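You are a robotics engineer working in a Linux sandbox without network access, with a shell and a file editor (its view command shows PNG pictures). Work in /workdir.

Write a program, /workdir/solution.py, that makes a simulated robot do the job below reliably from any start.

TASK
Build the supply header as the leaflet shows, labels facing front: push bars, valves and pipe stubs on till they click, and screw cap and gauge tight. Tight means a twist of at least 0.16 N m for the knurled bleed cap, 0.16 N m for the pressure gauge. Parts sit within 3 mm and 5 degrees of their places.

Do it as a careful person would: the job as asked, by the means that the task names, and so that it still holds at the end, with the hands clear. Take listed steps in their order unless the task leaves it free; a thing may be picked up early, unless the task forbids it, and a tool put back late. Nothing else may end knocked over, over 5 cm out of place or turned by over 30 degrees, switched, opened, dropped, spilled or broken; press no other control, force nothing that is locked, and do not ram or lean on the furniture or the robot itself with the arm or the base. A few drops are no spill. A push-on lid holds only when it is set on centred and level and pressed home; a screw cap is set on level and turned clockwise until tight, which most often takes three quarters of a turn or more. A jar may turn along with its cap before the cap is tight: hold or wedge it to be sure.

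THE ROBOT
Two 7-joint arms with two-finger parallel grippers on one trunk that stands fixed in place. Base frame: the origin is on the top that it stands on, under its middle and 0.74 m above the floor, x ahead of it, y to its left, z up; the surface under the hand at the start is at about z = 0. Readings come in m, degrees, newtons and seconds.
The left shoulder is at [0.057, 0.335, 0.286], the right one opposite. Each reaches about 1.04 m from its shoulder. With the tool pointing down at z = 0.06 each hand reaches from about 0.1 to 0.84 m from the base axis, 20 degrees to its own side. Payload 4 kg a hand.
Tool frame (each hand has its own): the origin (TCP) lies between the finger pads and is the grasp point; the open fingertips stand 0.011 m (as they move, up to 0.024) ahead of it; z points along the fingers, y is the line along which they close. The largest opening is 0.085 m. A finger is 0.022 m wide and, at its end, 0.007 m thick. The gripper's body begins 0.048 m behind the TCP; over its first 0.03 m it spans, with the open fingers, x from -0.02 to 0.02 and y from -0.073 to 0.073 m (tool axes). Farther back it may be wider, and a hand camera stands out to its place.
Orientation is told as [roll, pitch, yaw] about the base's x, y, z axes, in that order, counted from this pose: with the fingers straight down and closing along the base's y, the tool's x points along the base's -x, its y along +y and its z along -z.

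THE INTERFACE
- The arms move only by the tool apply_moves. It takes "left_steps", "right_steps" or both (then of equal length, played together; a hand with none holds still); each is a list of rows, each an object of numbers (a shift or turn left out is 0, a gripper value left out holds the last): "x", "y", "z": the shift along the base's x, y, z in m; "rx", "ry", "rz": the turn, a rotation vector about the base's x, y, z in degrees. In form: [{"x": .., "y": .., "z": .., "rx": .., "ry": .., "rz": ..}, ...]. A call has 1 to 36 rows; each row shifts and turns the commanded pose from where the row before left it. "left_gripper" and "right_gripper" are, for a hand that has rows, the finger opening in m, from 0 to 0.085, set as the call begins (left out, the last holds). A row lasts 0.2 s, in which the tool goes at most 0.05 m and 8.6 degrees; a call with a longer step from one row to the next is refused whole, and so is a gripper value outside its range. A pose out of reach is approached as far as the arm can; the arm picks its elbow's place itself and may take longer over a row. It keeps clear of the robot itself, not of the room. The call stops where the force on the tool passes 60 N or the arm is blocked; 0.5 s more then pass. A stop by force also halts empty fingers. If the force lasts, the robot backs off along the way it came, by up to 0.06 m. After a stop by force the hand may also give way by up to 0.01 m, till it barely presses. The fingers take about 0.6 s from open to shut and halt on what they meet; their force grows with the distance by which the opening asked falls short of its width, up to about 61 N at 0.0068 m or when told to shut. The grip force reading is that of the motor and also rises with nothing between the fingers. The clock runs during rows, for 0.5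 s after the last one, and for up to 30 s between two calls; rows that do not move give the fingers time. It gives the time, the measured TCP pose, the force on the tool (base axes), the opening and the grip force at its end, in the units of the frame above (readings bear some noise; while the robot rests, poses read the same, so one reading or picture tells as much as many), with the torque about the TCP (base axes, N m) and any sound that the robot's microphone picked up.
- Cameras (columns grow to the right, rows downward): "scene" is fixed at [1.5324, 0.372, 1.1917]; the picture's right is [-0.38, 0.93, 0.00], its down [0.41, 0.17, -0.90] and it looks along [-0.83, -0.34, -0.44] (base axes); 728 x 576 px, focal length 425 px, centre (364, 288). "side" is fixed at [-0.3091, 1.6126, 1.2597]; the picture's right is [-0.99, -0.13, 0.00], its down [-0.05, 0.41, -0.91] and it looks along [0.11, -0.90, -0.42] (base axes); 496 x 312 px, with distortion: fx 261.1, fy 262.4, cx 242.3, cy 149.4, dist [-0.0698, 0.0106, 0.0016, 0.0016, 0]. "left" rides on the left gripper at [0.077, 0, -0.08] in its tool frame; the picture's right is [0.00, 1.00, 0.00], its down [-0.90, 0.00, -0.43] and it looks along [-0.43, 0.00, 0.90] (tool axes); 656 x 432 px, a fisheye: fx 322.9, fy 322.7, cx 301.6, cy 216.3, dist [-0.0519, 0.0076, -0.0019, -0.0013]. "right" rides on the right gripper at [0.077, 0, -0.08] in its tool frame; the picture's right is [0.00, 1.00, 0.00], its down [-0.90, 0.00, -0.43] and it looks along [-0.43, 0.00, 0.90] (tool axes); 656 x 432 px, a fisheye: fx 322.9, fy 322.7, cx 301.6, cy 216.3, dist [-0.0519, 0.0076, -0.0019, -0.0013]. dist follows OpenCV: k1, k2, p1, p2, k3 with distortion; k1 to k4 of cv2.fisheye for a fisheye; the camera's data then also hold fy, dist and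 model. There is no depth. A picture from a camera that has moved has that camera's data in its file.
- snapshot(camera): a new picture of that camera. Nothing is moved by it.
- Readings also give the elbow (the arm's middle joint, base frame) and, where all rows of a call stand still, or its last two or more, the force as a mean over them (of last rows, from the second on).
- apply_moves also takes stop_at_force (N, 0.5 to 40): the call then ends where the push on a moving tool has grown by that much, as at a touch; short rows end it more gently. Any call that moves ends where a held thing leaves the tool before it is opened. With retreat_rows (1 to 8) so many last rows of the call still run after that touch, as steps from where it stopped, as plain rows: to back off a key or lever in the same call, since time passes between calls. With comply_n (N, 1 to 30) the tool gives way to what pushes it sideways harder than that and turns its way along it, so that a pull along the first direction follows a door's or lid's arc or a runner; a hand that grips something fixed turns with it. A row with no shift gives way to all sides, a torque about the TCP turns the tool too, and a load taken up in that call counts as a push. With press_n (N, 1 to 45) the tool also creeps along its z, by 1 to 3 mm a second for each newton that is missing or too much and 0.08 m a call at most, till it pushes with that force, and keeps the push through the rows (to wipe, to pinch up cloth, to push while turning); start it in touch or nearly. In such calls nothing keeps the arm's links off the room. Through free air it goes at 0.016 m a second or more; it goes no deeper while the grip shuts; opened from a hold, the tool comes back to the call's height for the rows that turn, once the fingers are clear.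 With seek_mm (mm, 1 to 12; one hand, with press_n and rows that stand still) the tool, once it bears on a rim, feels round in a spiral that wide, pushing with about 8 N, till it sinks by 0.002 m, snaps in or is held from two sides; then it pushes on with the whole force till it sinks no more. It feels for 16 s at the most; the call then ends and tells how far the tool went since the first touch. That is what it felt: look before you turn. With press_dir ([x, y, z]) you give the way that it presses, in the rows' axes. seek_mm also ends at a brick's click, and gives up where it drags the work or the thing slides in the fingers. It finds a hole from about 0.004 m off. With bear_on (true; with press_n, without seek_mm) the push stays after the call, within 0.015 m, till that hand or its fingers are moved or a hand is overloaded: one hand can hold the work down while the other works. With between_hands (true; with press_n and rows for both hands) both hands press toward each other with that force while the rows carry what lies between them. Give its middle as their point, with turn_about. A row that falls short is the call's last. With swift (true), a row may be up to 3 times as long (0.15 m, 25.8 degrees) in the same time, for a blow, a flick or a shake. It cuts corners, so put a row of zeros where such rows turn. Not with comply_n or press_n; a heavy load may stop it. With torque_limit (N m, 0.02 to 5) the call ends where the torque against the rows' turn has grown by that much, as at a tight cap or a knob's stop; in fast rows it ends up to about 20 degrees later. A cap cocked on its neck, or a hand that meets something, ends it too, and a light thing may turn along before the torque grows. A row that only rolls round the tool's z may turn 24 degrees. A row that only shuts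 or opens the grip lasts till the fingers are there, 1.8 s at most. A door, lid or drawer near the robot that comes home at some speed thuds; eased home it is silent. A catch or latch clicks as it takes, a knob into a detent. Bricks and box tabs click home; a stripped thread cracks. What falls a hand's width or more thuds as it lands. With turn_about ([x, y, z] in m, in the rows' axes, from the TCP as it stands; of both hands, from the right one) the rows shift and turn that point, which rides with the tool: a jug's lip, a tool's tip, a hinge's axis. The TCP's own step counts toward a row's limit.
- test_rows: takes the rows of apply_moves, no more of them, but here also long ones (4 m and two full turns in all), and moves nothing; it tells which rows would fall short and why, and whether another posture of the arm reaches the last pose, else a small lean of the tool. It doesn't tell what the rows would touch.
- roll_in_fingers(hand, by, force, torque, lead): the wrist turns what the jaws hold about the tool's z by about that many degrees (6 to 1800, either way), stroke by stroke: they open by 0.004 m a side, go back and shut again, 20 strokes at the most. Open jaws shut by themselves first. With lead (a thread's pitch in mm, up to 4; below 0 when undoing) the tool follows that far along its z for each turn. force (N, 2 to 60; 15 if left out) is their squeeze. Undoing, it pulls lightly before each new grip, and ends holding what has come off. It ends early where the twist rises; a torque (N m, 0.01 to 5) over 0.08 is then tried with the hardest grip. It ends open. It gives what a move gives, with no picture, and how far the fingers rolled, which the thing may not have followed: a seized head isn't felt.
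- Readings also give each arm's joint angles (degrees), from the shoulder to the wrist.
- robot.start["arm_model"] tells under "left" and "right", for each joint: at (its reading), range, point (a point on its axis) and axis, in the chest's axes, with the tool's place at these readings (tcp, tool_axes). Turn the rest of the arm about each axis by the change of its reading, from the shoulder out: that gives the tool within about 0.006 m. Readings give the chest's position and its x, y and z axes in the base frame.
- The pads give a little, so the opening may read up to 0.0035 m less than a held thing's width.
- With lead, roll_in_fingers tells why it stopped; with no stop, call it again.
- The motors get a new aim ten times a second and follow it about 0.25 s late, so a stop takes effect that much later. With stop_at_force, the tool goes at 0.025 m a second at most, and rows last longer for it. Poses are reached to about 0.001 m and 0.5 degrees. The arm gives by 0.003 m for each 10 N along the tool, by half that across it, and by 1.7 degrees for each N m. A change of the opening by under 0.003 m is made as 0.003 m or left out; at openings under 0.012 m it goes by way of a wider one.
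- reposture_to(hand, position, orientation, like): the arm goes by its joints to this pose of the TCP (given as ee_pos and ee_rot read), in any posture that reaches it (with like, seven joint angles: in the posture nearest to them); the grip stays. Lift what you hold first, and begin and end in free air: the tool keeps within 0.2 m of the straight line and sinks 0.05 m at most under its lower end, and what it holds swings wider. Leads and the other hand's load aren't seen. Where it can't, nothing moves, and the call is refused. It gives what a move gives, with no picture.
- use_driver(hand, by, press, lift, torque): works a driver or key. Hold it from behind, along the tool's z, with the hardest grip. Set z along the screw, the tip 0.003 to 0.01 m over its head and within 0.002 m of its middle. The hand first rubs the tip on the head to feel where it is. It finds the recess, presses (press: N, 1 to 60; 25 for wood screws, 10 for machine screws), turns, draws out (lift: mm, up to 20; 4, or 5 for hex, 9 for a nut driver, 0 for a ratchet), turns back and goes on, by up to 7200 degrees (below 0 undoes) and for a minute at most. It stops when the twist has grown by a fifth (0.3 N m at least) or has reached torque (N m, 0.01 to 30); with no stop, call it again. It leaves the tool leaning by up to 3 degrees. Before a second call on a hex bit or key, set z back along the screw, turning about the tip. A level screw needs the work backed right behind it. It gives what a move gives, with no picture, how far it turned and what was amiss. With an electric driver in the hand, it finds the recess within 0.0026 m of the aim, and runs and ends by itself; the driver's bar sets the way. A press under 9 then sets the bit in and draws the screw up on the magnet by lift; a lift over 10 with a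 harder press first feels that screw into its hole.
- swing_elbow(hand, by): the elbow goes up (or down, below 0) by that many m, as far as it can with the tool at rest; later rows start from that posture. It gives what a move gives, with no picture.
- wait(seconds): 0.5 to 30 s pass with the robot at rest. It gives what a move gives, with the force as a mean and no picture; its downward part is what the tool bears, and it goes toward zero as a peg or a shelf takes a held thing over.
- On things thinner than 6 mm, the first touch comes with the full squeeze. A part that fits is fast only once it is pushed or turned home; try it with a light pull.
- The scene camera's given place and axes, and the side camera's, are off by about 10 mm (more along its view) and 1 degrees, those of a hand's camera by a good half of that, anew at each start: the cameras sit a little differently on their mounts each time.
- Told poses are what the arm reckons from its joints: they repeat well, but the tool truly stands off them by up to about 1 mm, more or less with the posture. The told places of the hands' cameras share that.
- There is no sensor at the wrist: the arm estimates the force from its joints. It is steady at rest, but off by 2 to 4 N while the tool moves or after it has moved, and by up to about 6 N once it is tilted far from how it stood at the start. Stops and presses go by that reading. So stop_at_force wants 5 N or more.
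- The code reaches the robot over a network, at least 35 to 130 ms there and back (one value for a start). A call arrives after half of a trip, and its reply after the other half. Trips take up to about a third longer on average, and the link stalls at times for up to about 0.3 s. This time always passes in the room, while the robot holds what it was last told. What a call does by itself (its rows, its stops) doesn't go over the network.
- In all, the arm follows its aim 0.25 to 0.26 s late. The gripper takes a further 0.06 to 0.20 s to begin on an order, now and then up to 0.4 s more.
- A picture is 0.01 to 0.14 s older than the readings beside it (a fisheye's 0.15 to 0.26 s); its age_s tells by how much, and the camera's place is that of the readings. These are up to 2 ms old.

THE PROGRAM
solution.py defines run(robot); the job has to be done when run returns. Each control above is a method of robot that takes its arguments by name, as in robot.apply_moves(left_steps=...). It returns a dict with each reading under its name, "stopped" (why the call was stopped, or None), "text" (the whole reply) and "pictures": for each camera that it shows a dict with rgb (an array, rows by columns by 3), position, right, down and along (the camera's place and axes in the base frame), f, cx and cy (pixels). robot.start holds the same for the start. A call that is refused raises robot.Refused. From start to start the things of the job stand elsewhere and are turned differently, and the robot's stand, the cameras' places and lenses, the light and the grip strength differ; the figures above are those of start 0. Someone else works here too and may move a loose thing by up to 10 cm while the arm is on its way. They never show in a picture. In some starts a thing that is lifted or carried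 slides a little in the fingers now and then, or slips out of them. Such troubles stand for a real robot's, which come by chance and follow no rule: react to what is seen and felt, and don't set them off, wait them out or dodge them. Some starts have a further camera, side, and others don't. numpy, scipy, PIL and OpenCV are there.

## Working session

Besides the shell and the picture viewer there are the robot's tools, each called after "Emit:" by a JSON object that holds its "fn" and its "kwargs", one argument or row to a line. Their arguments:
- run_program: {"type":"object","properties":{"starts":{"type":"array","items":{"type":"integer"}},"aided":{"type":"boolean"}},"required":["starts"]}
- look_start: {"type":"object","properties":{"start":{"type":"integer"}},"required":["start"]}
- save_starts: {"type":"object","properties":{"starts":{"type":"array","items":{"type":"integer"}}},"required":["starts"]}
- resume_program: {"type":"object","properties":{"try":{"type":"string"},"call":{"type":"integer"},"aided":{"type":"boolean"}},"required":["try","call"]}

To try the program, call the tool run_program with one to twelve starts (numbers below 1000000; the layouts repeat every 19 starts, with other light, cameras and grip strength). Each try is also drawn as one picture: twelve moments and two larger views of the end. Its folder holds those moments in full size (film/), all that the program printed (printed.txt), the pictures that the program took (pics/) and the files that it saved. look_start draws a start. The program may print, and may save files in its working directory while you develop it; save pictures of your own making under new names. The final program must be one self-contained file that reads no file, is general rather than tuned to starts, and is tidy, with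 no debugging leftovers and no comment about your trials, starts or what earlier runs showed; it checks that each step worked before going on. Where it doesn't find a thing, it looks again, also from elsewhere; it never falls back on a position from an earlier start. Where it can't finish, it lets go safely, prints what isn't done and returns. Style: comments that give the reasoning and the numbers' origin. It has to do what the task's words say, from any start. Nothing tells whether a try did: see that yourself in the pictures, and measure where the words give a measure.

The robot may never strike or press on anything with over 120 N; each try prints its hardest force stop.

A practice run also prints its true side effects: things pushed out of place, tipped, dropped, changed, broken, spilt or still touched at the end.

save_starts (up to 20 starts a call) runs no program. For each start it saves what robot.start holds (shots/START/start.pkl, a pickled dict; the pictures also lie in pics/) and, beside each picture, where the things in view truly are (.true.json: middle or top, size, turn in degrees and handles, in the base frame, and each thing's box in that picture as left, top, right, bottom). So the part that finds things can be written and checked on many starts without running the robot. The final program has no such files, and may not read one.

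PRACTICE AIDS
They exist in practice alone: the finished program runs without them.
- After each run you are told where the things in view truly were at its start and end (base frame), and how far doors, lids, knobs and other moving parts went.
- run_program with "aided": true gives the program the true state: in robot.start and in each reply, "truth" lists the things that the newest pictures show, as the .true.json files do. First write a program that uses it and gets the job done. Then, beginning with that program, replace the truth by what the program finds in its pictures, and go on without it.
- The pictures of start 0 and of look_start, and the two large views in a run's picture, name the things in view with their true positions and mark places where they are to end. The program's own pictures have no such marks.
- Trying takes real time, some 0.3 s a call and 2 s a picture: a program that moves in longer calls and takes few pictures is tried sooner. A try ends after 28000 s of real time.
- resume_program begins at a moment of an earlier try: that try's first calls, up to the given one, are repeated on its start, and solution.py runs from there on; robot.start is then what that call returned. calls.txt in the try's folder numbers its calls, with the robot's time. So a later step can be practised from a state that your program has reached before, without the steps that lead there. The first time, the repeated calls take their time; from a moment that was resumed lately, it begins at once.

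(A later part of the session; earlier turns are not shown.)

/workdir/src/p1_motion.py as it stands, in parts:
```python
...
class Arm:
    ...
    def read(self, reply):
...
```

```bash
cd /workdir; cat src/p5_bench.py; sed -n 1,319p src/p4_search.py
```

```text
# ----------------------------------------------------------------------------------------------
# The bench: what stands where
# ----------------------------------------------------------------------------------------------

# Camera places for one arm's half of a survey: x, distance sideways from the board, z, the tool's
# yaw from the arm's own direction, and its pitch. The yaws stay within one turn of the wrist.
# The second round looks from other sides and farther afield.
LOOKOUTS = (((0.27, 0.27, 0.32, -60, 15), (0.27, 0.0, 0.31, -60, 5), (0.42, 0.05, 0.34, -180, 15),
             (0.38, 0.27, 0.33, -180, 10), (0.22, 0.24, 0.32, -300, 10), (0.27, 0.0, 0.3, -300, 15)),
            ((0.2, 0.42, 0.35, -60, 20), (0.33, 0.15, 0.32, -90, 10), (0.42, -0.05, 0.35, -150, 20),
             (0.42, 0.38, 0.36, -180, 20), (0.44, 0.17, 0.35, -220, 20), (0.24, 0.1, 0.33, -290, 20),
             (0.3, 0.35, 0.34, -300, 5)))
CAMERA = shift(0.077, 0, -0.08)     # in the tool's frame
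GROUPS = ([RACK], [*BAR.values()], [*VALVE.values()] * 3, [GAUGE], [*STUB.values()] * 3, [CAP])


class Bench:
    """The arms, and all that is known of the things before them."""

    def __init__(self, robot):
        self.robot = robot
        self.arms = Arm(robot, "right"), Arm(robot, "left")
        self.board, self.fitted, self.loose, self.clutter = None, [], [], 0.0
        self.rounds = itertools.cycle(LOOKOUTS)
        # The arms' feet and the mast between them are as grey as the table, so no picture finds them.
        column = Shape([lathe([(0, 100), (TALLEST / MM, 100)], GREY)])
        self.feet = [Thing(column, shift(foot * [1, 1, 0])) for foot in (*(arm.shoulder for arm in self.arms), UP)]

    def things(self, but=None):
        return [thing for thing in [self.board] + self.fitted + self.loose if thing is not but]

    def relief(self, but=None):
        return Relief(self.things(but) + self.feet, self.clutter)

    def use(self, arm):
        """The other arm keeps out of the way while this one works."""
        self.arms[arm is self.arms[0]].park()

    def look(self, arm):
        # A fisheye's picture is up to 0.26 s old, and the arm takes as long to come to rest.
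        arm.read(self.robot.wait(seconds=0.5))
        return View(self.robot.snapshot(camera=arm.name)["pictures"][arm.name], arm)

    def tour(self, middle):
        """Pictures of both hands' cameras all round this y."""
        views, lookouts = [], next(self.rounds)
        for arm in sorted(self.arms, key=lambda arm: arm.parked):
            self.use(arm)
            for x, aside, z, yaw, pitch in lookouts:
                place = np.array([x, middle + np.sign(arm.shoulder[1]) * aside, z])
                outward = (place - arm.shoulder) * [1, 1, 0]
                # Neither too near the arm's own shoulder nor too far from it.
                reach = np.linalg.norm(outward)
                place += outward * (np.clip(reach, 0.24, 0.52) / reach - 1)
                try:
                    arm.travel(tool_pose(place, arm.azimuth(place) + yaw, pitch) @ inverse(CAMERA), 0.22, grip=0.085)
                except Trouble as trouble:
                    P('tour:', trouble)
                    continue    # the other pictures will do
                views.append(self.look(arm))
        if len({view.arm for view in views}) < 2:
            raise Trouble("an arm could not go round for pictures")
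        return views

    @staticmethod
    def find_board(views):
        balance(views)
        cloud = Cloud(views, (0.05, -0.5, 0), (0.55, 0.9, 0.05), 6 * MM)
        return next(iter(search(cloud, views, [BOARD], [])), None)

    def survey(self, seats):
        """Finds afresh all that is not yet fitted. The first time, that also calibrates the cameras.

        An attempt that failed may have left a part on one of the seats (kinds and poses) that are due.
        """
        first = self.board is None
        if first:
            glimpse = self.find_board([View(self.robot.start["pictures"][arm.name], arm) for arm in self.arms])
            views = self.tour(glimpse.middle[1] if glimpse else np.mean([arm.home[1, 3] for arm in self.arms]))
            self.board = self.find_board(views)
            if self.board is None:
                raise Trouble("the board is not to be seen")
            calibrate([self.board], views, (12, 8, 4, 2, 2))
        else:
            views = self.tour(self.board.middle[1])
        y = self.board.middle[1]
        cloud = Cloud(views, (0.0, y - 0.55, 0), (0.56, y + 0.55, 0.08), 3.5 * MM)
        self.loose, perched = [], []
        for kind, seat in seats:
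            part, near = Part(kind, raised(seat, 5 * MM)), nearest_views(views, Part(kind, seat), 6)
            edges = fit_part(part, self.things(), near, (1, 1, 8, 1, 1, 5 * (kind in VALVE.values())), (14, 8, 4, 2))
            P('  perched?', kind.name, round(edges, 2), round(agreement(part, self.things(), near), 2))
            if edges > 0.4 and agreement(part, self.things(), near) > 0.6:
                (perched if kind is CAP else self.loose).append(part)
        for group in GROUPS:
            wanted = list(group)
            for part in self.fitted + self.loose:
                if part.kind in wanted:
                    wanted.remove(part.kind)
            if wanted:
                self.loose += search(cloud, views, wanted, self.things(), fallen=not first and group != [RACK])
        # A bare nipple looks much like a cap, so one that is seen there counts only if there is no other.
        if not any(part.kind is CAP for part in self.loose):
            self.loose += perched
        if first:
            calibrate(self.things(), views, (3, 2))
        self.clutter = carve(views, self.things())
        P('survey', len(self.loose), errors(self.loose))

    def confirm(self, view, spot, but):
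        """Nothing that stood within a hand's reach of this spot has since been moved, perhaps into the way."""
        for part in self.loose:
            if part is not but and np.linalg.norm((part.middle - spot)[:2]) < 0.18:
                # A part that is there rates over 0.5 even from the worst side, one that is gone about 0.1.
                likeness = agreement(part, self.things(but=part), [view])
                P('      still', part.kind.name, round(likeness, 2)) if likeness < 0.55 else 0
                if likeness < 0.3:
                    raise Trouble(f"a {part.kind.name} is no longer where it was")

    def locate(self, part, view):
        """Fits a loose part in a picture from above it; one that was set down may have rocked or turned."""
        others, upright, tries = self.things(but=part), abs(part.pose[2, 2]) > 0.9, []
        slack = (3, 3, 0.3, 0, 0, 0 if part.kind.round and upright else 4)
        for x, y in itertools.product((0,) if part.measured else (0, -7, 7), repeat=2):
            other = Part(part.kind, shift(x * MM, y * MM, 0) @ part.pose)
            edges = fit_part(other, others, [view], slack, (10, 5, 2))
            tries.append((edges, agreement(other, others, [view]), other.pose))
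        edges, colours, pose = max(tries, key=lambda entry: entry[0] * entry[1] ** 2)
        P('  locate', round(edges, 2), round(colours, 2), fmt(part.pose, pose), errors([Part(part.kind, pose)]))
        # A part that is there rates over 0.5 in both, the bare table under 0.3.
        if edges < 0.35 or colours < 0.5:
            raise Trouble(f"the {part.kind.name} is no longer where it was")
        part.pose = pose
        if part.kind is CAP and not part.measured:
            tell_ends(part, others, [view])
        part.measured = True

    def sight_header(self, view, but):
        """Shifts the header to where this picture has it, which takes up the arm's own error there."""
        header = [self.board] + self.fitted
        whole = Group(header)
        edges = fit(whole, self.loose, [view], (1.5, 1.5, 1, 0.05, 0.05, 0.2), (5, 2, 2), frame=shift(but.pose[:3, 3]))
        P('  header', round(edges, 2), fmt(shift(but.pose[:3, 3]), whole.pose @ shift(but.pose[:3, 3])))
        for thing in header:
            thing.pose = whole.pose @ thing.pose

    def measure(self, part, view):
        """How well a seated part's colours agree, how far above its pose it stands, and by how much it is turned."""
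        others, other = self.things(but=part), Part(part.kind, part.pose)
        fit_part(other, others, [view], (0.2, 0.2, 4, 0, 0, 8 * (part.kind in VALVE.values())), (10, 5, 2), part.pose)
        error = inverse(part.pose) @ other.pose
        return agreement(other, others, [view]), error[2, 3], heading(error[:3, 0])


# ----------------------------------------------------------------------------------------------
# Finding things in a set of pictures
# ----------------------------------------------------------------------------------------------

TALLEST = 0.28      # the leaflet's height
UNSEEN = 0.15       # anything else that no camera sees past; the neighbours' kits are 0.11 m high at most


def lattice(low, high, step):
    return np.stack(np.meshgrid(*(np.arange(a, b, step) for a, b in zip(low, high)), indexing="ij"), axis=-1)


def balance(views):
    """Learns how each camera shows the grey table, which fills most of the space before the robot."""
    ground = lattice((0.1, -0.3, 0), (0.46, 0.8, MM), 0.01).reshape(-1, 3)
    for arm in {view.arm for view in views}:
        rgb = np.vstack([view.image[view.find(ground)[1]] for view in views if view.arm is arm])
        tint = hues(rgb, np.median(rgb, axis=0))[:, :2]
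        plain = np.linalg.norm(tint - np.median(tint, axis=0), axis=1) < 0.08
        arm.grey = np.percentile(rgb[plain], 60, axis=0)     # above the median, because of the shadows


@functools.cache
def template(kind, rest):
    """What a cloud holds round a thing that rests in this way.

    Gives a few points well inside it and then, for all its colours together and for each mark,
    points with the share of twelve eyes above it that would see these colours along their rays.
    """
    thing = Thing(kind.shape, kind.rests[rest])
    top = Thing(Shape([block((-300, 300), (-300, 300), (-30, 0), GREY)]), np.eye(4))
    low, high = thing.corners.min(axis=0) * [1, 1, 0], thing.corners.max(axis=0)
    step = (np.prod(high - low) / 4000) ** (1 / 3)
    points = lattice(low - [0.012, 0.012, -0.002], high + [0.012, 0.012, 0.005], step).reshape(-1, 3)
    points = np.random.default_rng(0).permutation(points)
    seen = []
    for azimuth in range(0, 360, 30):
        eye = carry(turn("z", azimuth), np.array([0.25 if azimuth % 60 else 0.1, 0, 0.3]))
        seen.append(cast([thing, top], eye, (points - eye) / np.linalg.norm(points - eye, axis=1, keepdims=True))[1])
    samples = []
    for colours in [kind.colours] + [[mark] for mark in kind.marks]:
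        share = np.isin(seen, colours).mean(axis=0)
        chosen = np.flatnonzero(share > 0 if samples else share >= 0)[:400]
        samples.append((colours, points[chosen], share[chosen]))
    return points[np.isin(seen, kind.colours).all(axis=0)][:24], samples


class Cloud:
    """For each cell of space over the table: the share of the pictures that show each colour there.

    A colour that all the pictures agree on belongs to a thing at that very place, whereas the prints
    on the leaflet and all else behind a cell differ from one picture to the next.
    """

    def __init__(self, views, low, high, step):
        self.low, self.step = np.array(low), step
        self.points = lattice(low, high, step)
        self.shares = np.zeros(self.points.shape[:3] + (8,), np.float32)
        count = np.zeros(self.points.shape[:3], np.float32)
        for view in views:
            seen, where = view.find(self.points)
            # Far and slanting views say less: their weight halves at 0.35 m.
            weight = 1 / (1 + (np.linalg.norm(self.points[seen] - view.pose[:3, 3], axis=1) / 0.35) ** 4)
            self.shares[seen] += cv2.blur(view.colours(view.image), (3, 3))[where] * np.float32(weight)[:, None]
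            count[seen] += weight
        self.shares /= count[..., None] + 0.1

    def cells(self, points):
        index = np.int32((points - self.low) / self.step + 0.5)
        return tuple(np.clip(index[..., k], 0, self.shares.shape[k] - 1) for k in range(3))

    def guesses(self, kind, rest, spots):
        """The best distinct poses for this rest on any of these spots, each with a likeness up to 1."""
        inside, samples = template(kind, rest)
        layers = [self.shares[..., colours].sum(axis=-1) for colours, _, _ in samples]
        spots = spots[layers[0][self.cells(spots + inside.mean(axis=0) * UP)] > 0.35]
        yaws = kind.yaws[:1] if kind.round and abs(kind.rests[rest][2, 2]) > 0.9 else kind.yaws
        found = []
        for yaw in yaws:
            spun = turn("z", yaw)
            places = spots[(layers[0][self.cells(spots[:, None] + carry(spun, inside))] > 0.35).mean(axis=1) > 0.75]
            likeness = np.ones(len(places))
            for layer, (_, points, share) in zip(layers, samples):
                there = layer[self.cells(places[:, None] + carry(spun, points))]
                if layer is layers[0]:
                    # The share has to fall off round the thing too, which it doesn't on a wide surface.
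                    there, share = there - there.mean(axis=1, keepdims=True), share - share.mean()
                    likeness *= 2 * there @ share / ((there ** 2).sum(axis=1) + share @ share)
                else:
                    # How much of a mark shows depends on the views, so only its pattern counts.
                    most = np.linalg.norm(there, axis=1) * np.linalg.norm(share)
                    likeness *= np.sqrt((there @ share + 1) / (most + 3))
            found.append(np.c_[likeness, places, np.full(len(places), yaw)])
        found, best = np.vstack(found), []
        while len(found) and len(best) < 16:
            top = found[np.argmax(found[:, 0])]
            best.append((top[0], Part(kind, shift(top[1:4]) @ turn("z", top[4]) @ kind.rests[rest])))
            found = found[(np.linalg.norm(found[:, 1:3] - top[1:3], axis=1) > 0.015)
                          | (np.abs(wrapped(found[:, 4] - top[4])) > 50)]
        return best


def nearest_views(views, thing, count):
    showing = [view for view in views if view.find(thing.middle[None])[0][0]]
    return sorted(showing, key=lambda view: np.linalg.norm(view.pose[:3, 3] - thing.middle))[:count]


def agreement(part, others, views):
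    """How well (0 to 1) the pictures show a part's colours where it would have them, and only there."""
    samples = template(part.kind, 0)[1]
    points = carry(part.pose @ inverse(part.kind.rests[0]), np.vstack([points for _, points, _ in samples]))
    drawn, shown = [np.zeros((0, 8))], [np.zeros((0, 8))]
    for view in views:
        seen, where = view.find(points)
        rays = points[seen] - view.pose[:3, 3]
        rays /= np.linalg.norm(rays, axis=1, keepdims=True)
        depth, colour = cast([part], view.pose[:3, 3], rays)
        other_depth, other_colour = cast(others, view.pose[:3, 3], rays)
        # Where something else of like colour shows instead, the pixel says nothing about this part.
        telling = (depth < other_depth) | ~np.isin(other_colour, part.kind.colours)
        # Nor does a dial that is turned away from the light, and so is as grey as the table.
        telling &= (colour != WHITE) | (part.pose[2, 2] > 0.7)
        drawn.append(np.eye(8)[np.where(depth < other_depth, colour, GREY)[telling]])
        shown.append(view.colours(view.image[where][telling]))
    drawn, shown, overlaps = np.vstack(drawn), np.vstack(shown), []
    for colours, _, _ in samples:
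        due, there = (pixels[:, colours].sum(axis=1) for pixels in (drawn, shown))
        # A twentieth of the pixels are put down to the wrong colour, so a hidden mark tells nothing.
        doubt = 8 + 0.05 * drawn[:, part.kind.colours].sum()
        overlaps.append((2 * due @ there + doubt) / (due.sum() + there.sum() + doubt + 2))
    return np.prod(overlaps) ** (1 / len(overlaps))


def handle_turn(valve, others, views):
    """How far to turn a valve about its axis to have its handle where the pictures show it.

    A fit of edges finds the handle only from some 15 degrees off, so here it is tried all round. A place
    gains where the handle's colour shows and loses where it doesn't; a hidden one does neither.
    """
    *body, _, handle = valve.shape.solids
    things, yaws = others + [Thing(Shape(body), valve.pose)], np.arange(-180, 180, 5)
    inside = handle.middle + 0.7 * (handle.points - handle.middle)
    points = np.array([carry(valve.pose @ turn("z", yaw), inside) for yaw in yaws])
    scores = -np.interp(np.abs(yaws), (0, 30, 180), (0, 0.1, 0.11))    # of like places, the nearest
    for view in views:
        (seen, where), eye, votes = view.find(points), view.pose[:3, 3], np.zeros(points.shape[:2])
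        distance = np.linalg.norm(points[seen] - eye, axis=1)
        depth, colour = cast(things, eye, (points[seen] - eye) / distance[:, None])
        shown = view.colours(view.image[where])[:, handle.colour]
        votes[seen] = (shown - 0.35) * ((depth > distance) & (colour != handle.colour))
        scores += votes.mean(axis=1)
    return yaws[np.argmax(scores)]


def fit_part(part, others, views, *how):
    """A fit, which is done over if an upright valve's handle then shows somewhere else."""
    edges = fit(part, others, views, *how)
    if part.kind in VALVE.values() and abs(part.pose[2, 2]) > 0.9:
        yaw = handle_turn(part, others, views)
        if abs(yaw) > 10:
            P('      handle', yaw)
            part.pose = part.pose @ turn("z", yaw)
            edges = fit(part, others, views, *how)
    return edges


def settle(part, others, views, fallen):
    """Fits a guess, and gives its shares of edges and colours met.

    It rests level, unless it may have fallen and fits clearly better rolled or propped on something.
    """
    edges = fit_part(part, others, views, (6, 6, 0, 0, 0, 12))
    if fallen and edges < 0.75:
        free = Part(part.kind, part.pose)
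        free_edges = fit(free, others, views, (6, 6, 6, 20, 20, 12), (12, 8, 6, 4, 2))
        if free_edges > edges + 0.1 and free.corners[:, 2].min() > -2 * MM:
            part.pose, edges = free.pose, free_edges
    return edges, agreement(part, others, views)


def slid(part, others, view, pads):
    """A held part's pose as a picture shows it: it may have slid along the pads or swung between them."""
    near = Part(part.kind, part.pose)
    edges = fit(near, others, [view], (0.3, 0.3, 5, 0.3, 8, 1), (8, 4, 2, 2), pads)
    colours = agreement(near, others, [view])
    if edges > 0.5 or colours > 0.8:
        # Seen from one side only, less than this can't be told from the error of the fit.
        return near.pose if edges > 0.5 and not close(pads, near.pose @ inverse(part.pose) @ pads, 3, 5) else part.pose
    # It isn't near where it was, or is poorly lit: only a clearly better fit farther off tells which.
    tries = [(edges * colours + 0.2, part.pose)]
    for x, z in itertools.product(range(-30, 31, 10), range(0, 31, 10)):
        far = Part(part.kind, pads @ shift(x * MM, 0, z * MM) @ inverse(pads) @ part.pose)
        met = fit(far, others, [view], (5, 0.3, 5, 0.3, 12, 1), (16, 8, 4, 2, 2), pads)
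        tries.append((met * agreement(far, others, [view]), far.pose))
    P('      slid?', round(edges, 2), round(colours, 2), round(max(t[0] for t in tries[1:]), 2))
    return max(tries, key=lambda entry: entry[0])[1]


def tell_ends(cap, others, views):
    """Turns a cap end for end if most pictures call for that, as its outline is the same either way."""
    around, radii = np.meshgrid(np.radians(range(0, 360, 20)), np.arange(3, 12.1, 0.5))
    face = np.stack([radii * np.cos(around), radii * np.sin(around), np.full(radii.shape, CAP_HEIGHT)], axis=-1) * MM
    flipped, votes = cap.pose @ shift(0, 0, CAP_HEIGHT * MM) @ HEADFIRST, 0
    for view, (pose, side) in itertools.product(views, ((cap.pose, 1), (flipped, -1))):
        points, eye = carry(pose, face).reshape(-1, 3), view.pose[:3, 3]
        (seen, where), distance = view.find(points), np.linalg.norm(points - eye, axis=1)
        if (seen.all() and angle(eye - cap.middle, pose[:3, 2]) < 60
                and (cast(others, eye, (points - eye) / distance[:, None])[0] > distance).all()):
            light = np.log(view.image[where].sum(axis=1) + 10).reshape(radii.shape)
            # The wall of the bore (13 mm wide) is darker than the rim by 0.2 at least; the closed end is even to 0.1.
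            contrast = np.median(light[radii[:, 0] > 8.9].mean(axis=0) - light[radii[:, 0] < 7.6].min(axis=0))
            votes += side * np.sign(contrast - 0.15)
            P('      ends', side, round(contrast, 2))
    if votes > 0:
        cap.pose = flipped


def search(cloud, views, wanted, known, fallen=False):
    """Finds parts of one shape, apart from the known things; the wanted kinds are listed as often as they occur."""
    spots = cloud.points[:, :, 0].reshape(-1, 3).copy()
    spots[:, 2] = Relief(known).under(spots)
    # The board and the rack stand on the table; a part may also be on one of them.
    spots = spots[spots[:, 2] < (MM if wanted[0] in BASES else 0.025)]
    guesses = [guess for kind in dict.fromkeys(wanted) for rest in range(len(kind.rests))
               for guess in cloud.guesses(kind, rest, spots)]
    guesses = [part for likeness, part in sorted(guesses, key=lambda guess: -guess[0]) if likeness > 0.25]
    found, misses = [], 0
    while len(found) < len(wanted) and misses < 6:
        guesses = [part for part in guesses if nearest_views(views, part, 1)
                   and not any(part.overlaps(other) for other in known + found
                               if (other.kind in BASES) == (part.kind in BASES))]
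        if not guesses:
            break
        # The best guess and its rivals for the same place are each fitted; the pictures then decide.
        rivals = [part for part in guesses if part.overlaps(guesses[0])][:8]
        near = nearest_views(views, rivals[0], 6)
        edges, colours = np.transpose([settle(part, known + found, near, fallen) for part in rivals])
        best = np.argmax(colours ** 2 * edges)
        P('   ', rivals[best].kind.name, best, np.round([colours[best], edges[best]], 2), rivals[best].middle.round(3), rivals[best].pose[2, :3].round(1))
        # True parts rate over 0.6 in both, look-alikes meet a quarter of the edges at most. The board
        # is looked for before the cameras are calibrated, when few edges can meet.
        if colours[best] > 0.5 and (edges[best] > 0.4 or wanted[0] is BOARD):
            found.append(rivals[best])
        else:
            guesses, misses = [part for part in guesses if part not in rivals], misses + 1
    if wanted == [CAP] and found:
        tell_ends(found[0], known, nearest_views(views, found[0], 9))
    if len(set(wanted)) > 1 and found:
        # Red and blue are dealt out together, which also settles a bar that lies on its label.
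        likeness = [[agreement(Part(kind, part.pose), known, nearest_views(views, part, 6)) for kind in wanted]
                    for part in found]
        found = [Part(wanted[j], found[i].pose) for i, j in zip(*linear_sum_assignment(likeness, maximize=True))]
    return found


class Relief:
    """How high things stand over each cell of the table: whatever is above that can come straight down."""

    CORNER, CELL, SIZE = np.array([-0.3, -0.9]), 2 * MM, (620, 1100)

    def __init__(self, things, others=0.0):
        heights = np.zeros(self.SIZE, np.float32)
        solids = [carry(thing.pose, solid.corners) for thing in things for solid in thing.shape.solids]
        for corners in sorted(solids, key=lambda corners: corners[:, 2].max()):
            outline = cv2.convexHull(np.int32(16 * (corners[:, 1::-1] - self.CORNER[::-1]) / self.CELL))
            cv2.fillConvexPoly(heights, outline, float(corners[:, 2].max()), shift=4)
        self.maps = {0: np.maximum(heights, others)}

    def under(self, points, margin=0):
        """The height under each point, with all things grown by so many mm sideways and a third of that up."""
        if margin not in self.maps:
            disc = cv2.getStructuringElement(cv2.MORPH_ELLIPSE, (margin + 1, margin + 1))
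            self.maps[margin] = cv2.dilate(self.maps[0] + np.float32(self.maps[0] > 0) * (margin / 3 * MM), disc)
        cells = np.clip(np.int32((points[..., :2] - self.CORNER) / self.CELL + 0.5), 0, np.subtract(self.SIZE, 1))
        return self.maps[margin][cells[..., 0], cells[..., 1]]

    def gap(self, points, margin):
        """By how much these points clear everything within so many mm of them."""
        return np.min(points[:, 2] - self.under(points, margin))


def carve(views, known):
    """The heights, cell by cell of a relief, of all that is not known: the leaflet, a neighbour's things.

    Space is free wherever a camera looks through it at the bare table. A spot of the table counts as
    bare only if it is grey from most sides, as one picture alone may take a shaded sheet for it.
    """
    step = 4 * Relief.CELL
    far_corner = Relief.CORNER + np.multiply(Relief.SIZE, Relief.CELL) - MM
    ground = lattice((*Relief.CORNER, 0), (*far_corner, MM), step)[:, :, 0]
    plain, votes = [], np.zeros(ground.shape[:2] + (3,))
    for view in views:
        colours = cv2.blur(view.colours(view.image), (3, 3))
        plain.append((colours[..., GREY] > 0.4) | view.covered(known, 3))
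        seen, where = view.find(ground)
        weight = 1 / (1 + (np.linalg.norm(ground[seen] - view.pose[:3, 3], axis=1) / 0.45) ** 4)
        votes[seen] += weight[:, None] * np.c_[plain[-1][where], colours[where][:, WHITE], np.ones(len(weight))]
    bare, white = votes[..., 0] > 0.55 * votes[..., 2] + 0.05, votes[..., 1] / (votes[..., 2] + 0.01)
    # A leaflet hides all the table behind it, but leans back by 29 degrees from its foot. It is white
    # but for its prints, which a closing by 25 cells (0.2 m) takes in.
    leaflet = ndimage.maximum_filter(ndimage.grey_closing(ndimage.uniform_filter(white, 9), (9, 25)) > 0.12, 9)
    heights, rise = np.zeros(bare.shape), np.zeros(bare.shape[1])
    for row in range(len(bare)):
        rise = np.where(bare[row], 0, rise + step / np.tan(np.radians(29)))
        heights[row] = np.where(leaflet[row], np.minimum(rise, TALLEST), UNSEEN * ~bare[row])
    for z in np.arange(step, TALLEST, step):
        cells = np.argwhere(heights > z)
        points = ground[tuple(cells.T)] + z * UP
        for view, grey in zip(views, plain):
            eye = view.pose[:3, 3]
            seen, where = view.find(points)
            behind = eye + (points[seen] - eye) * eye[2] / max(eye[2] - z, MM)
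            behind = np.clip(np.int32((behind[:, :2] - Relief.CORNER) / step + 0.5), 0, np.subtract(bare.shape, 1))
            heights[tuple(cells[seen][grey[where] & bare[tuple(behind.T)]].T)] = z
    # One step high is a seam or a shadow. What is left gets a step more all round, for the coarse cells.
    heights = ndimage.maximum_filter(np.where(heights > step, heights + step, 0), 2)
    return np.float32(heights.repeat(4, axis=0).repeat(4, axis=1))
```

```bash
cd /workdir; python3 - <<'E'
import glob,re,collections
n=collections.Counter(); runs=collections.Counter()
for f in sorted(glob.glob('runs/*/printed.txt')):
    r=f.split('/')[1]; runs[r[:3]]+=1
    t=open(f).read()
    st=[l for l in t.split('\n') if l.startswith(('Stopped','Traceback'))]
    if st and r[:3]>='010': print(r,st[0][:150])
print(runs)
E
```

```text
013_start125 Traceback (most recent call last):
015_start124 Traceback (most recent call last):
016_start133 Stopped: the blue valve is no longer where it was. Not fitted: blue valve, blue stub, blue stub, blue stub
016_start136 Stopped: no blue valve can be got to its seat. Not fitted: blue valve, blue stub, blue stub, blue stub
016_start148 Stopped: no red valve can be got to its seat. Not fitted: red valve, red stub, red stub, red stub, blue valve, blue valve, blue valve, blue stub, blue
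017_start134 Traceback (most recent call last):
017_start139 Traceback (most recent call last):
017_start142 Stopped: no blue stub can be got to its seat. Not fitted: blue stub, blue stub
017_start144 Traceback (most recent call last):
017_start154 Traceback (most recent call last):
017_start155 Stopped: no blue valve can be got to its seat. Not fitted: blue valve, blue valve, blue stub, blue stub, blue stub
017_start162 Stopped: no red bar is to be seen. Not fitted: red bar, blue bar, gauge, bleed cap, red valve, red valve, red valve, red stub, red stub, red stub, blu
017_start167 Traceback (most recent call last):
019_start185 Traceback (most recent call last):
019_start186 Stopped: no blue stub can be got to its seat. Not fitted: blue stub, blue stub
019_start187 Stopped: no red stub can be got to its seat. Not fitted: red stub, blue valve, blue valve, blue valve, blue stub, blue stub, blue stub
019_start189 Traceback (most recent call last):
019_start191 Traceback (most recent call last):
019_start192 Traceback (most recent call last):
019_start194 Traceback (most recent call last):
020_start211 Stopped: no blue valve can be got to its seat. Not fitted: blue valve, blue valve, blue valve, blue stub, blue stub, blue stub.
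021_start214 Traceback (most recent call last):
021_start215 Stopped: no blue valve can be got to its seat. Not fitted: blue valve, blue stub, blue stub, blue stub.
021_start216 Traceback (most recent call last):
021_start217 Traceback (most recent call last):
021_start219 Traceback (most recent call last):
021_start220 Traceback (most recent call last):
021_start221 Traceback (most recent call last):
021_start222 Traceback (most recent call last):
021_start223 Stopped: no blue valve can be got to its seat. Not fitted: blue valve, blue stub.
021_start224 Traceback (most recent call last):
021_start227 Traceback (most recent call last):
Counter({'013': 12, '015': 12, '016': 12, '017': 12, '018': 12, '019': 12, '020': 12, '021': 12, '011': 4, '014': 3, '002': 1, '003': 1, '005': 1, '006': 1, '007': 1, '008': 1, '009': 1, '010': 1, '012': 1})
```

```bash
cd /workdir; for s in 215 219 223; do echo "=== $s"; grep -v -E "^ *[0-9.]+     +[a-z]" runs/021_start$s/log.txt | awk '/INJECTED DROP/{f=1} f' | grep -E "INJECT|SWEEP|pushed|TROUBLE|ASIDE|SLID|down|lying|GIVEN" | cut -c1-200 | head -34; done
```

```text
=== 215
1178.4 TROUBLE INJECTED DROP of blue valve at [0.26  0.056 0.252]
1250.0   lying [('blue valve', [0.266, -0.003, 0.03], 91)] due 7
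1250.0 blue valve left cost 7.5 SWEEP rod from [0.118, -0.079, 0.041] off 0 lean [-0.  0.] yaw -180 at [265.  47.  22.] by [   0. -102.    0.]
1311.0   SLID (8.9 -1.3 -0.2|-0.4 -7.6 -0.4) true(-6.0 1.1 -0.3|yaw 0.0 tilt 1/7)
1318.9   pushed (0.1 -102.5 0.4|-0.1 -0.2 -0.1) [-1.2  1.4  2.6]
1333.0   SLID (-0.1 11.0 0.2|9.4 0.5 0.1) true(0.1 2.2 0.6|yaw 0.0 tilt 9/9)
1335.4   down (-0.3 0.0 -1.5|0.3 0.1 0.3) [ 1.1 -0.5  6.3]
1416.8   lying [('blue valve', [0.246, -0.12, 0.012], 91)] due 7
1501.0 TROUBLE INJECTED DROP of blue valve at [0.26  0.167 0.241]
1572.2   lying [('blue valve', [0.256, 0.13, 0.03], 91), ('blue valve', [0.246, -0.12, 0.012], 91)] due 6
1572.2 blue valve right cost 9.8 SWEEP rod from [0.118, -0.08, 0.04] off 0 lean [0. 0.] yaw 180 at [257.  81.  22.] by [  0. 174.  -0.]
1629.4   pushed (1.1 86.3 -0.7|-0.4 -0.0 -0.3) [1.2 0.7 0.1]
1648.1   ASIDE the blue stub met something as it was put down
1657.9   down (0.0 0.0 -1.8|0.2 0.1 0.0) [-1.1  0.1  0.2]
1737.7   lying [('blue valve', [0.264, 0.195, 0.031], 88), ('blue valve', [0.246, -0.12, 0.012], 91), ('blue pipe stub', [0.324, -0.183, 0.008], 89), ('blue pipe stub', [0.012, -0.055, 0.008], 89), ('
1804.7   down (-0.1 0.7 1.4|0.0 -0.0 0.3) [0.3 1.  0.9]
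1838.7 TROUBLE no blue valve is to be seen
1913.2   lying [('blue valve', [0.264, 0.195, 0.031], 88), ('blue pipe stub', [0.324, -0.183, 0.008], 89), ('blue pipe stub', [0.012, -0.055, 0.008], 89), ('blue pipe stub', [0.2, -0.321, 0.008], 89)]
1913.2 TROUBLE no blue valve is to be seen
2018.2   lying [('blue valve', [0.264, 0.195, 0.031], 88), ('blue pipe stub', [0.324, -0.183, 0.008], 89), ('blue pipe stub', [0.012, -0.055, 0.008], 89), ('blue pipe stub', [0.2, -0.321, 0.008], 89)]
2018.2 TROUBLE no blue valve is to be seen
2115.7   lying [('blue valve', [0.264, 0.195, 0.031], 88), ('blue pipe stub', [0.324, -0.183, 0.008], 89), ('blue pipe stub', [0.012, -0.055, 0.008], 89), ('blue pipe stub', [0.2, -0.321, 0.008], 89)]
2115.7 TROUBLE no blue valve can be got to its seat
2229.8   lying [('blue valve', [0.264, 0.195, 0.031], 88), ('blue pipe stub', [0.324, -0.183, 0.008], 89), ('blue pipe stub', [0.012, -0.055, 0.008], 89), ('blue pipe stub', [0.2, -0.321, 0.008], 89)]
2229.8 TROUBLE no blue valve is to be seen
2332.9   lying [('blue valve', [0.264, 0.195, 0.031], 88), ('blue pipe stub', [0.324, -0.183, 0.008], 89), ('blue pipe stub', [0.012, -0.055, 0.008], 89), ('blue pipe stub', [0.2, -0.321, 0.008], 89)]
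2332.9 TROUBLE no blue valve can be got to its seat
2332.9 GIVEN UP blue valve no blue valve can be got to its seat
=== 219
 550.8 TROUBLE INJECTED DROP of blue valve at [0.262 0.146 0.252]
 626.6   lying [] due 8
 626.6 blue valve right cost 12.0 SWEEP rod from [0.215, -0.122, 0.041] off 0 lean [ 0. -0.] yaw 180 at [269.  99.  21.] by [  0. 157.   1.]
 684.0   pushed (-7.4 63.1 -0.5|-1.0 0.5 0.2) [ 0.2  0.7 -1. ]
 703.1   down (0.5 0.7 -0.3|0.1 -0.0 -0.1) [ 0.7  1.8 -0.9]
 776.0   lying [] due 8
 838.4   down (0.3 0.6 0.1|0.2 -0.2 0.1) [2.1 1.2 1.7]
 899.5 TROUBLE INJECTED DROP of blue valve at [0.257 0.075 0.24 ]
 981.1   lying [('blue valve', [0.278, 0.121, 0.036], 91)] due 7
 981.1 blue valve right cost 15.6 SWEEP rod from [0.215, -0.122, 0.041] off -6 lean [ 0. -0.] yaw 0 at [273.  71.  21.] by [ -0. 184.   0.]
1038.6   pushed (-2.3 72.7 -0.4|-0.9 0.4 0.1) [-0.7 -2.  -0.1]
1057.6   ASIDE the blue stub met something as it was put down
1066.4   down (-0.4 -0.5 -2.3|0.1 0.1 -0.3) [ 1.1  0.8 -0.8]
1137.2   lying [('blue valve', [0.268, 0.17, 0.036], 90), ('blue pipe stub', [0.428, 0.019, 0.008], 89)] due 7
1137.2 blue valve left cost 10.1 SWEEP rod from [0.243, -0.218, 0.041] off 0 lean [ 0. -0.] yaw -180 at [267. 118.  21.] by [ -0. 137.   0.]
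1190.5   pushed (0.5 29.6 0.8|-0.7 -0.2 -0.0) [ 2.1 -0.3  0.5]
1208.0   ASIDE the blue stub met something as it was put down
1215.3   SLID (-7.3 24.6 3.9|21.1 5.7 0.9) true(0.3 -1.0 1.3|yaw 0.0 tilt 22/22)
1217.7   ASIDE left arm: a pose was out of reach
1229.5   down (-0.8 -0.2 -1.0|-0.1 -0.2 -0.3) [0.8 0.2 2.9]
1313.7   lying [('blue valve', [0.263, 0.178, 0.036], 92), ('blue pipe stub', [0.428, 0.019, 0.008], 89)] due 7
1313.7 blue valve right cost 9.8 SWEEP rod from [0.229, -0.169, 0.041] off 0 lean [ 0. -0.] yaw -180 at [263. 127.  21.] by [ -0. 128.   0.]
1368.2   pushed (0.7 43.3 0.1|-1.0 -0.1 -0.2) [-0.3 -1.4 -0.9]
1383.2   SLID (15.5 12.4 3.4|11.1 -13.0 -1.4) true(0.5 0.4 -0.5|yaw 0.0 tilt 18/17)
1385.5   ASIDE the blue stub met something as it was put down
1393.8   down (0.4 0.3 1.5|-0.1 0.0 0.2) [-2.1  0.3 -0.1]
1465.8   lying [('blue valve', [0.263, 0.178, 0.036], 92), ('blue pipe stub', [0.428, 0.019, 0.008], 89)] due 7
1465.8 blue valve right cost 8.2 SWEEP rod from [0.415, -0.117, 0.036] off 0 lean [ 0. -0.] yaw -180 at [263. 127.  21.] by [ -0. 128.   0.]
1529.2   pushed (2.1 42.7 -1.3|-0.9 -0.1 -0.0) [ 1.6 -1.3 -1.5]
1545.4   down (0.4 -0.4 -1.6|0.1 0.3 0.3) [ 0.   0.5 -0.4]
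1626.7   lying [('blue valve', [0.263, 0.178, 0.036], 92), ('blue pipe stub', [0.428, 0.019, 0.008], 89), ('blue pipe stub', [0.605, -0.346, 0.008], 89)] due 7
1626.7 blue valve left cost 9.9 SWEEP rod from [0.43, 0.44, 0.035] off 0 lean [  0. -20.] yaw -180 at [263. 127.  24.] by [ -0. 128.   0.]
1674.6   SLID (6.4 0.0 0.2|0.1 -5.0 -1.7) true(-2.8 0.2 -0.3|yaw 0.0 tilt 21/21)
1681.3   pushed (-3.7 50.7 0.8|-1.5 -3.2 -1.2) [0.8 0.4 0.6]
=== 223
 616.4 TROUBLE INJECTED DROP of blue valve at [0.267 0.478 0.252]
 691.1   lying [('blue valve', [0.26, 0.433, 0.03], 91)] due 8
 691.1 TROUBLE no blue valve can be got to its seat
 785.9   lying [('blue valve', [0.26, 0.433, 0.03], 91)] due 8
 785.9 TROUBLE no blue valve can be got to its seat
 892.1   lying [('blue valve', [0.26, 0.433, 0.03], 91)] due 8
 892.1 TROUBLE no blue valve can be got to its seat
 986.9   lying [('blue valve', [0.26, 0.433, 0.03], 91)] due 8
 986.9 TROUBLE no blue valve can be got to its seat
1094.4   lying [('blue valve', [0.26, 0.433, 0.03], 91)] due 8
1094.4 TROUBLE no blue valve can be got to its seat
1094.4 GIVEN UP blue valve no blue valve can be got to its seat
1190.3   lying [('blue valve', [0.26, 0.433, 0.03], 91)] due 8
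1190.3 TROUBLE no blue valve can be got to its seat
1305.8   lying [('blue valve', [0.26, 0.433, 0.03], 91)] due 8
1305.8 TROUBLE no blue valve can be got to its seat
1400.8   lying [('blue valve', [0.26, 0.433, 0.03], 91)] due 8
1400.8 TROUBLE no blue valve can be got to its seat
1507.5   lying [('blue valve', [0.26, 0.433, 0.03], 91)] due 8
1507.5 TROUBLE no blue valve can be got to its seat
1602.4   lying [('blue valve', [0.26, 0.433, 0.03], 91)] due 8
1602.4 TROUBLE no blue valve can be got to its seat
1716.3   lying [('blue valve', [0.26, 0.433, 0.03], 91)] due 8
1716.3 TROUBLE no blue valve can be got to its seat
1716.3 GIVEN UP blue valve no blue valve can be got to its seat
1811.1   lying [('blue valve', [0.26, 0.433, 0.03], 91)] due 8
1811.1 TROUBLE no blue valve can be got to its seat
1919.0   lying [('blue valve', [0.26, 0.433, 0.03], 91)] due 8
1919.0 TROUBLE no blue valve can be got to its seat
2017.9   lying [('blue valve', [0.26, 0.433, 0.03], 91)] due 8
2017.9 TROUBLE no blue valve can be got to its seat
2123.7   lying [('blue valve', [0.26, 0.433, 0.03], 91)] due 8
2123.7 TROUBLE no blue valve can be got to its seat
2216.6   lying [('blue valve', [0.26, 0.433, 0.03], 91)] due 8
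```

```bash
cd /workdir; python3 - <<'E'
import glob,re
tot=0
for f in sorted(glob.glob('runs/*/log.txt')):
    r=f.split('/')[1]
    if r[:3]<'013': continue
    L=open(f).read().split('\n'); tot+=1
    for i,l in enumerate(L):
        if 'left the tool' in l and 'TROUBLE' in l:
            prev=[x for x in L[:i] if ' cost ' in x and 'TURN' not in x][-1]
            kind=' '.join(prev[7:].split()[:2]); n=sum('  inspect' in x and 'true' in x for x in L[:i])
            nxt=[x for x in L[i:] if x[7:].startswith('survey')][:1]
            nx2=[x for x in L[i:] if ' cost ' in x or 'TROUBLE' in x][1:2]
            found=re.findall(r"\('%s', (\[.*?\])"%kind,nxt[0]) if nxt else ''
            print(r,l[:6],kind,'SEAT' if prev.endswith('seat') else 'down',found,'->',(nx2[0][7:60] if nx2 else ''))
print(tot)
E
grep -c . /dev/null; for r in 018; do for d in runs/${r}_*; do echo -n "$d: "; grep -v "^Looking" $d/printed.txt | head -2 | tr '\n' ' ' | cut -c1-100; echo; done; done; grep -c "def P(" runs/018_*/solution.py | head -2; grep -c "INJECT" runs/01[3-9]_*/solution.py | awk -F'[/_:]' '{print $2,$NF}' | uniq
```

```text
015_start114  118.1 blue valve down  -> 
016_start133  909.6 blue valve down [] -> TROUBLE no blue valve is to be seen
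016_start136  884.6 blue valve SEAT ['[0.367, 0.108, 0.012]', '[0.246, 0.236, 0.03]'] -> blue valve right cost 14.9 from [0.367, 0.108, 0.012]
016_start147  695.6 red stub SEAT ['[0.36, 0.243, 0.008]'] -> red stub left cost 2.6 from [0.151, 0.165, 0.04] lean
016_start147  961.5 blue valve SEAT [] -> blue valve left cost 6.1 from [0.239, 0.643, 0.027] l
016_start148  176.6 gauge right SEAT [] -> gauge right cost 0.7 from [0.379, -0.291, 0.017] lean
016_start150  109.8 red bar SEAT ['[0.484, 0.442, 0.013]'] -> blue bar right cost 1.6 from [0.4, 0.19, 0.025] lean 
017_start137 1175.2 red valve down ['[0.418, 0.295, 0.012]'] -> red valve right cost 14.9 from [0.418, 0.295, 0.012] 
017_start137 1685.7 blue valve SEAT ['[0.201, 0.564, 0.016]'] -> blue valve left cost 7.8 from [0.181, 0.533, 0.027] l
017_start137 2052.6 blue valve SEAT ['[0.368, 0.424, 0.018]'] -> blue valve left cost 5.5 SHOVE from [0.368, 0.424, 0.
017_start144  331.5 red bar SEAT [] -> red bar left cost 1.1 from [0.449, 0.41, 0.025] lean 
017_start144 2559.5 blue valve SEAT [] -> blue valve right cost 8.8 from [0.13, 0.184, 0.027] l
017_start167  710.2 gauge right down [] -> gauge left cost 12.5 from [0.37, -0.286, 0.021] lean 
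018_start183  700.3 red valve SEAT ['[0.29, 0.477, 0.012]'] -> red valve left cost 20.6 from [0.29, 0.477, 0.012] le
018_start183 1162.6 red valve down [] -> red valve left cost 3.3 from [0.38, 0.072, 0.028] lea
018_start183 1590.1 blue valve down ['[0.441, 0.473, 0.018]'] -> blue valve left cost 16.4 from [0.441, 0.473, 0.018] 
018_start183 1756.8 blue valve SEAT ['[0.277, 0.652, 0.012]'] -> blue valve left cost 22.9 from [0.277, 0.652, 0.012] 
019_start185  330.0 red bar SEAT ['[0.479, 0.542, 0.013]'] -> red bar left cost 10.8 from [0.479, 0.542, 0.013] lea
019_start185  691.5 gauge left down [] -> gauge left cost 29.4 from [0.445, 0.067, 0.017] lean 
019_start187  579.4 red valve SEAT ['[0.342, 0.517, 0.012]', '[0.251, 0.47, 0.018]'] -> red valve left cost 4.6 from [0.304, 0.396, 0.027] le
019_start194 1707.9 red valve SEAT ['[0.398, 0.361, 0.012]'] -> red valve left cost 4.0 from [0.346, 0.475, 0.027] le
019_start196 1535.2 red valve down ['[0.411, 0.207, 0.027]'] -> red valve right cost 26.0 from [0.411, 0.207, 0.027] 
019_start201  509.1 bleed cap SEAT [] -> bleed cap left cost 2.2 from [0.334, -0.159, 0.009] l
019_start201 1150.7 blue valve SEAT ['[0.249, 0.396, 0.012]', '[0.128, 0.292, 0.012]', '[0.107, 0.227, 0.012]'] -> blue valve left cost 18.7 from [0.249, 0.396, 0.012] 
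021_start218  434.9 red valve SEAT ['[0.472, 0.424, 0.012]'] -> red valve left cost 3.6 from [0.298, 0.703, 0.028] le
021_start227  531.6 red valve SEAT [] -> red valve left cost 4.6 from [0.323, 0.573, 0.027] le
87
0
runs/018_start170: 
runs/018_start171: 
runs/018_start173: 
runs/018_start174: 
runs/018_start177: 
runs/018_start178: 
runs/018_start179: A red valve stays turned by 3 degrees. 

runs/018_start180: A blue valve stays turned by -2 degrees. 

runs/018_start181: 
runs/018_start182: 
runs/018_start183: 
runs/018_start184: 
runs/018_start170/solution.py:1
runs/018_start171/solution.py:1
013 0
014 0
015 0
016 0
017 4
018 0
019 4
```

```bash
cd /workdir; python3 /tmp/s7.py 019 | grep -E "H " | cut -c1-170; cat /tmp/x1.py; cat /tmp/e1.py | head -12; sed -n 1,60p dev/lib.py
```

```text
   1266 red valve [([347,397,18],92)] | H | S F ok
   402 gauge [([329,119,18],65)] | H | S F ok
   377 blue bar [([260,355,31],90)] | H | H | H | H | H | H | H | H | loop | H | H | H | H | H | H | H | H | loop | H | H ...
# planner on synthetic aisle scenes
exec(open('/workdir/dev/lib.py').read())
src=open('/workdir/dev/common.py').read(); exec(src[src.index('def describe'):src.index('def maydrop')])
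def scene(f,n):
    B,V,T=loadbench(f); F=Fitter.__new__(Fitter); F.bench=B; F.steps=leaflet()
    for s in F.steps[:n]:
        p=[p for p in B.loose if p.kind is s.kind][0]; p.pose=F.seat(s); s.part=p; B.loose.remove(p); B.fitted.append(p)
    return F,B
rng=np.random.default_rng(int(sys.argv[1]))
for f in sys.argv[2:]:
  for n in (8,10,12,13,14):
    F,B=scene('runs/'+f,n); s=F.steps[n]; p=[p for p in B.loose if p.kind is s.kind][0]
    valve=s.kind in VALVE.values()
    while 1:
        x,y,yaw=rng.uniform(-20,20),rng.uniform(-110,110),rng.uniform(-40,40)+180*rng.integers(2)
        p.pose=B.board.pose@shift(x*MM,y*MM,18*MM)@turn('z',yaw)@s.kind.rests[1 if valve else 2]
        if np.abs(carry(inverse(B.board.pose),p.corners)[:,0]).max()<29*MM: break
    t0=time.time()
    try: d=describe(choose_move(s.kind,F.seat(s),B))
    except Trouble as e: d=str(e)
    print(f[-3:],round(B.board.pose[1,3],2),n,s.kind.name,np.round([x,y,yaw]),d,'cpu',round(time.time()-t0),flush=True)
import re
def sub(f,a,b,n=1):
    p='/workdir/src/'+f; s=open(p).read(); assert s.count(a)==n,(f,a,s.count(a)); open(p,'w').write(s.replace(a,b))
# --- motion
sub('p1_motion.py','''        self.move([raised(self.pose, height)], stride=0.015)
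''','''        self.move([raised(self.pose, height)], stride=0.015, exact=False)
''')
sub('p1_motion.py','''    def travel(self, goal, height, then=(), grip=None):
        """Up to a safe height, across and down to the goal, in a posture that suits what follows."""
        start, landing = self.aloft(self.pose, height), [self.aloft(goal, height), goal]
        for long_way in (False, True):
            path = [start] + self.arc(start, landing[0], long_way) + [goal]
import sys,pickle,time,glob,json
sys.path.insert(0,'/workdir/dev')
import cam as oldcam
for f in sorted(glob.glob('/workdir/src/p[0-9]*.py')): exec(compile(open(f).read(),f,'exec'))
exec(open('/workdir/dev/dims.py').read())
class FakeArm:
    def __init__(s,name,mount): s.name=name; s.mount=np.array(mount,float); s.grey=None; s.pose=np.eye(4); s.opening=.085
def save(n,im): cv2.imwrite(n,np.clip(im,0,255).astype(np.uint8)[...,::-1])
def cropv(v,P,size,n=330):
    d=np.asarray(P)-v.pose[:3,3]; d/=np.linalg.norm(d); ex=np.cross(d,[0,0,1.]); ex/=np.linalg.norm(ex); ey=np.cross(d,ex)
    a,b=np.meshgrid(*[((np.arange(n)+.5)/n-.5)*size]*2)
    uv=v.pixels(P+a[...,None]*ex+b[...,None]*ey).astype(np.float32)
    im=np.clip(cv2.remap(v.image,uv[...,0],uv[...,1],cv2.INTER_CUBIC),0,255).astype(np.uint8)
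    eye=v.pose[:3,3]
    def to(Q):
        r=Q-eye; r=r*(np.linalg.norm(P-eye)/(r@d))[:,None]+eye-P
        return (np.c_[r@ex,r@ey]/size+.5)*n-.5
    return im,to
def dots(im,uv,c):
    for p in uv: cv2.circle(im,tuple(int(x) for x in np.round(p*16)),12,c,-1,cv2.LINE_AA,4)
def allrays(v,step=1):
    H,W=v.image.shape[:2]; uv=np.stack(np.meshgrid(np.arange(0,W,step),np.arange(0,H,step)),-1).astype(float)
    a=(uv-v.centre)/v.focal; d=np.linalg.norm(a,axis=-1)+1e-9; t=d.copy()
    for i in range(12): t=d/np.polyval(v.lens,np.minimum(t,1.2)**2)
    return uv,np.concatenate([a*(np.sin(t)/d)[...,None],np.cos(t)[...,None]],-1)@v.pose[:3,:3].T
PAL=[(128,128,128),(225,190,140),(200,170,0),(255,110,0),(230,0,40),(0,60,255),(0,0,0),(0,220,220)]
def scatter(D,name,n=2500):
    im=np.full((700,1500,3),255,np.uint8)
    def A(d): return np.c_[(d[:,0]+1.2)/3.2*740,690-(d[:,1]+2)/3.4*690]
    def B(d): return np.c_[760+(d[:,0]-d[:,1]+2)/4.8*740,690-(d[:,2]+2.6)/3.4*690]
    for t in np.arange(-2.5,3,.5):
        x=int((t+1.2)/3.2*740); y=int(690-(t+2)/3.4*690)
        if 0<=x<740: im[:,x]=225; cv2.putText(im,str(t),(x,695),0,.4,(0,0,0))
        if 0<=y<700: im[y,:740]=225; cv2.putText(im,str(t),(0,y),0,.4,(0,0,0))
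        x=int(760+(t+2)/4.8*740); y=int(690-(t+2.6)/3.4*690)
        if 760<=x<1500: im[:,x]=225; cv2.putText(im,str(t),(x,695),0,.4,(0,0,0))
        if 0<=y<700: im[y,760:]=225; cv2.putText(im,str(t),(760,y),0,.4,(0,0,0))
    for k,d in D.items():
        d=d[np.random.permutation(len(d))[:n]]; dots(im,A(d),PAL[k]); dots(im,B(d),PAL[k])
    save(name,im)
def P(*a): pass
def loadsurvey(n,run='011'):
    d=pickle.load(open(f'/workdir/runs/{run}_start{n}/log.pkl','rb')); arms={k:FakeArm(k,np.zeros(6)) for k in('left','right')}; V=[]
    for e in d['views']:
        a=arms[e['hand']]; a.pose=e['pose']; a.opening=e['opening']; V.append(View(e['pic'],a))
    return V,arms,d['start']['truth']
def kindof(n):
    c=RED if ('red' in n or 'hot' in n) else BLUE
    return BAR[c] if 'bar' in n else VALVE[c] if 'valve' in n else STUB[c] if 'stub' in n else CAP if 'cap' in n else GAUGE
def compare(parts,T):
    out=[]
    for t in T:
        k=kindof(t['name']); c=[p for p in parts if p.kind is k]
        if not c: out.append(k.name+' MISSING'); continue
        p=min(c,key=lambda p:np.linalg.norm(p.middle-t['centre'])); e=(p.middle-t['centre'])*1e3
        tilt=angle(p.pose[:3,2],UP); dy=0 if k.round or t['tilt']>5 else wrapped(heading(p.pose[:3,0])-90-t['yaw'])
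        out.append((k.name,np.abs(e[:2]).max().round(1),round(dy,1),round(tilt-t['tilt'])))
    return out
def loadrec(folder):
    rec=pickle.load(open(folder+'/rec.pkl','rb'))
```

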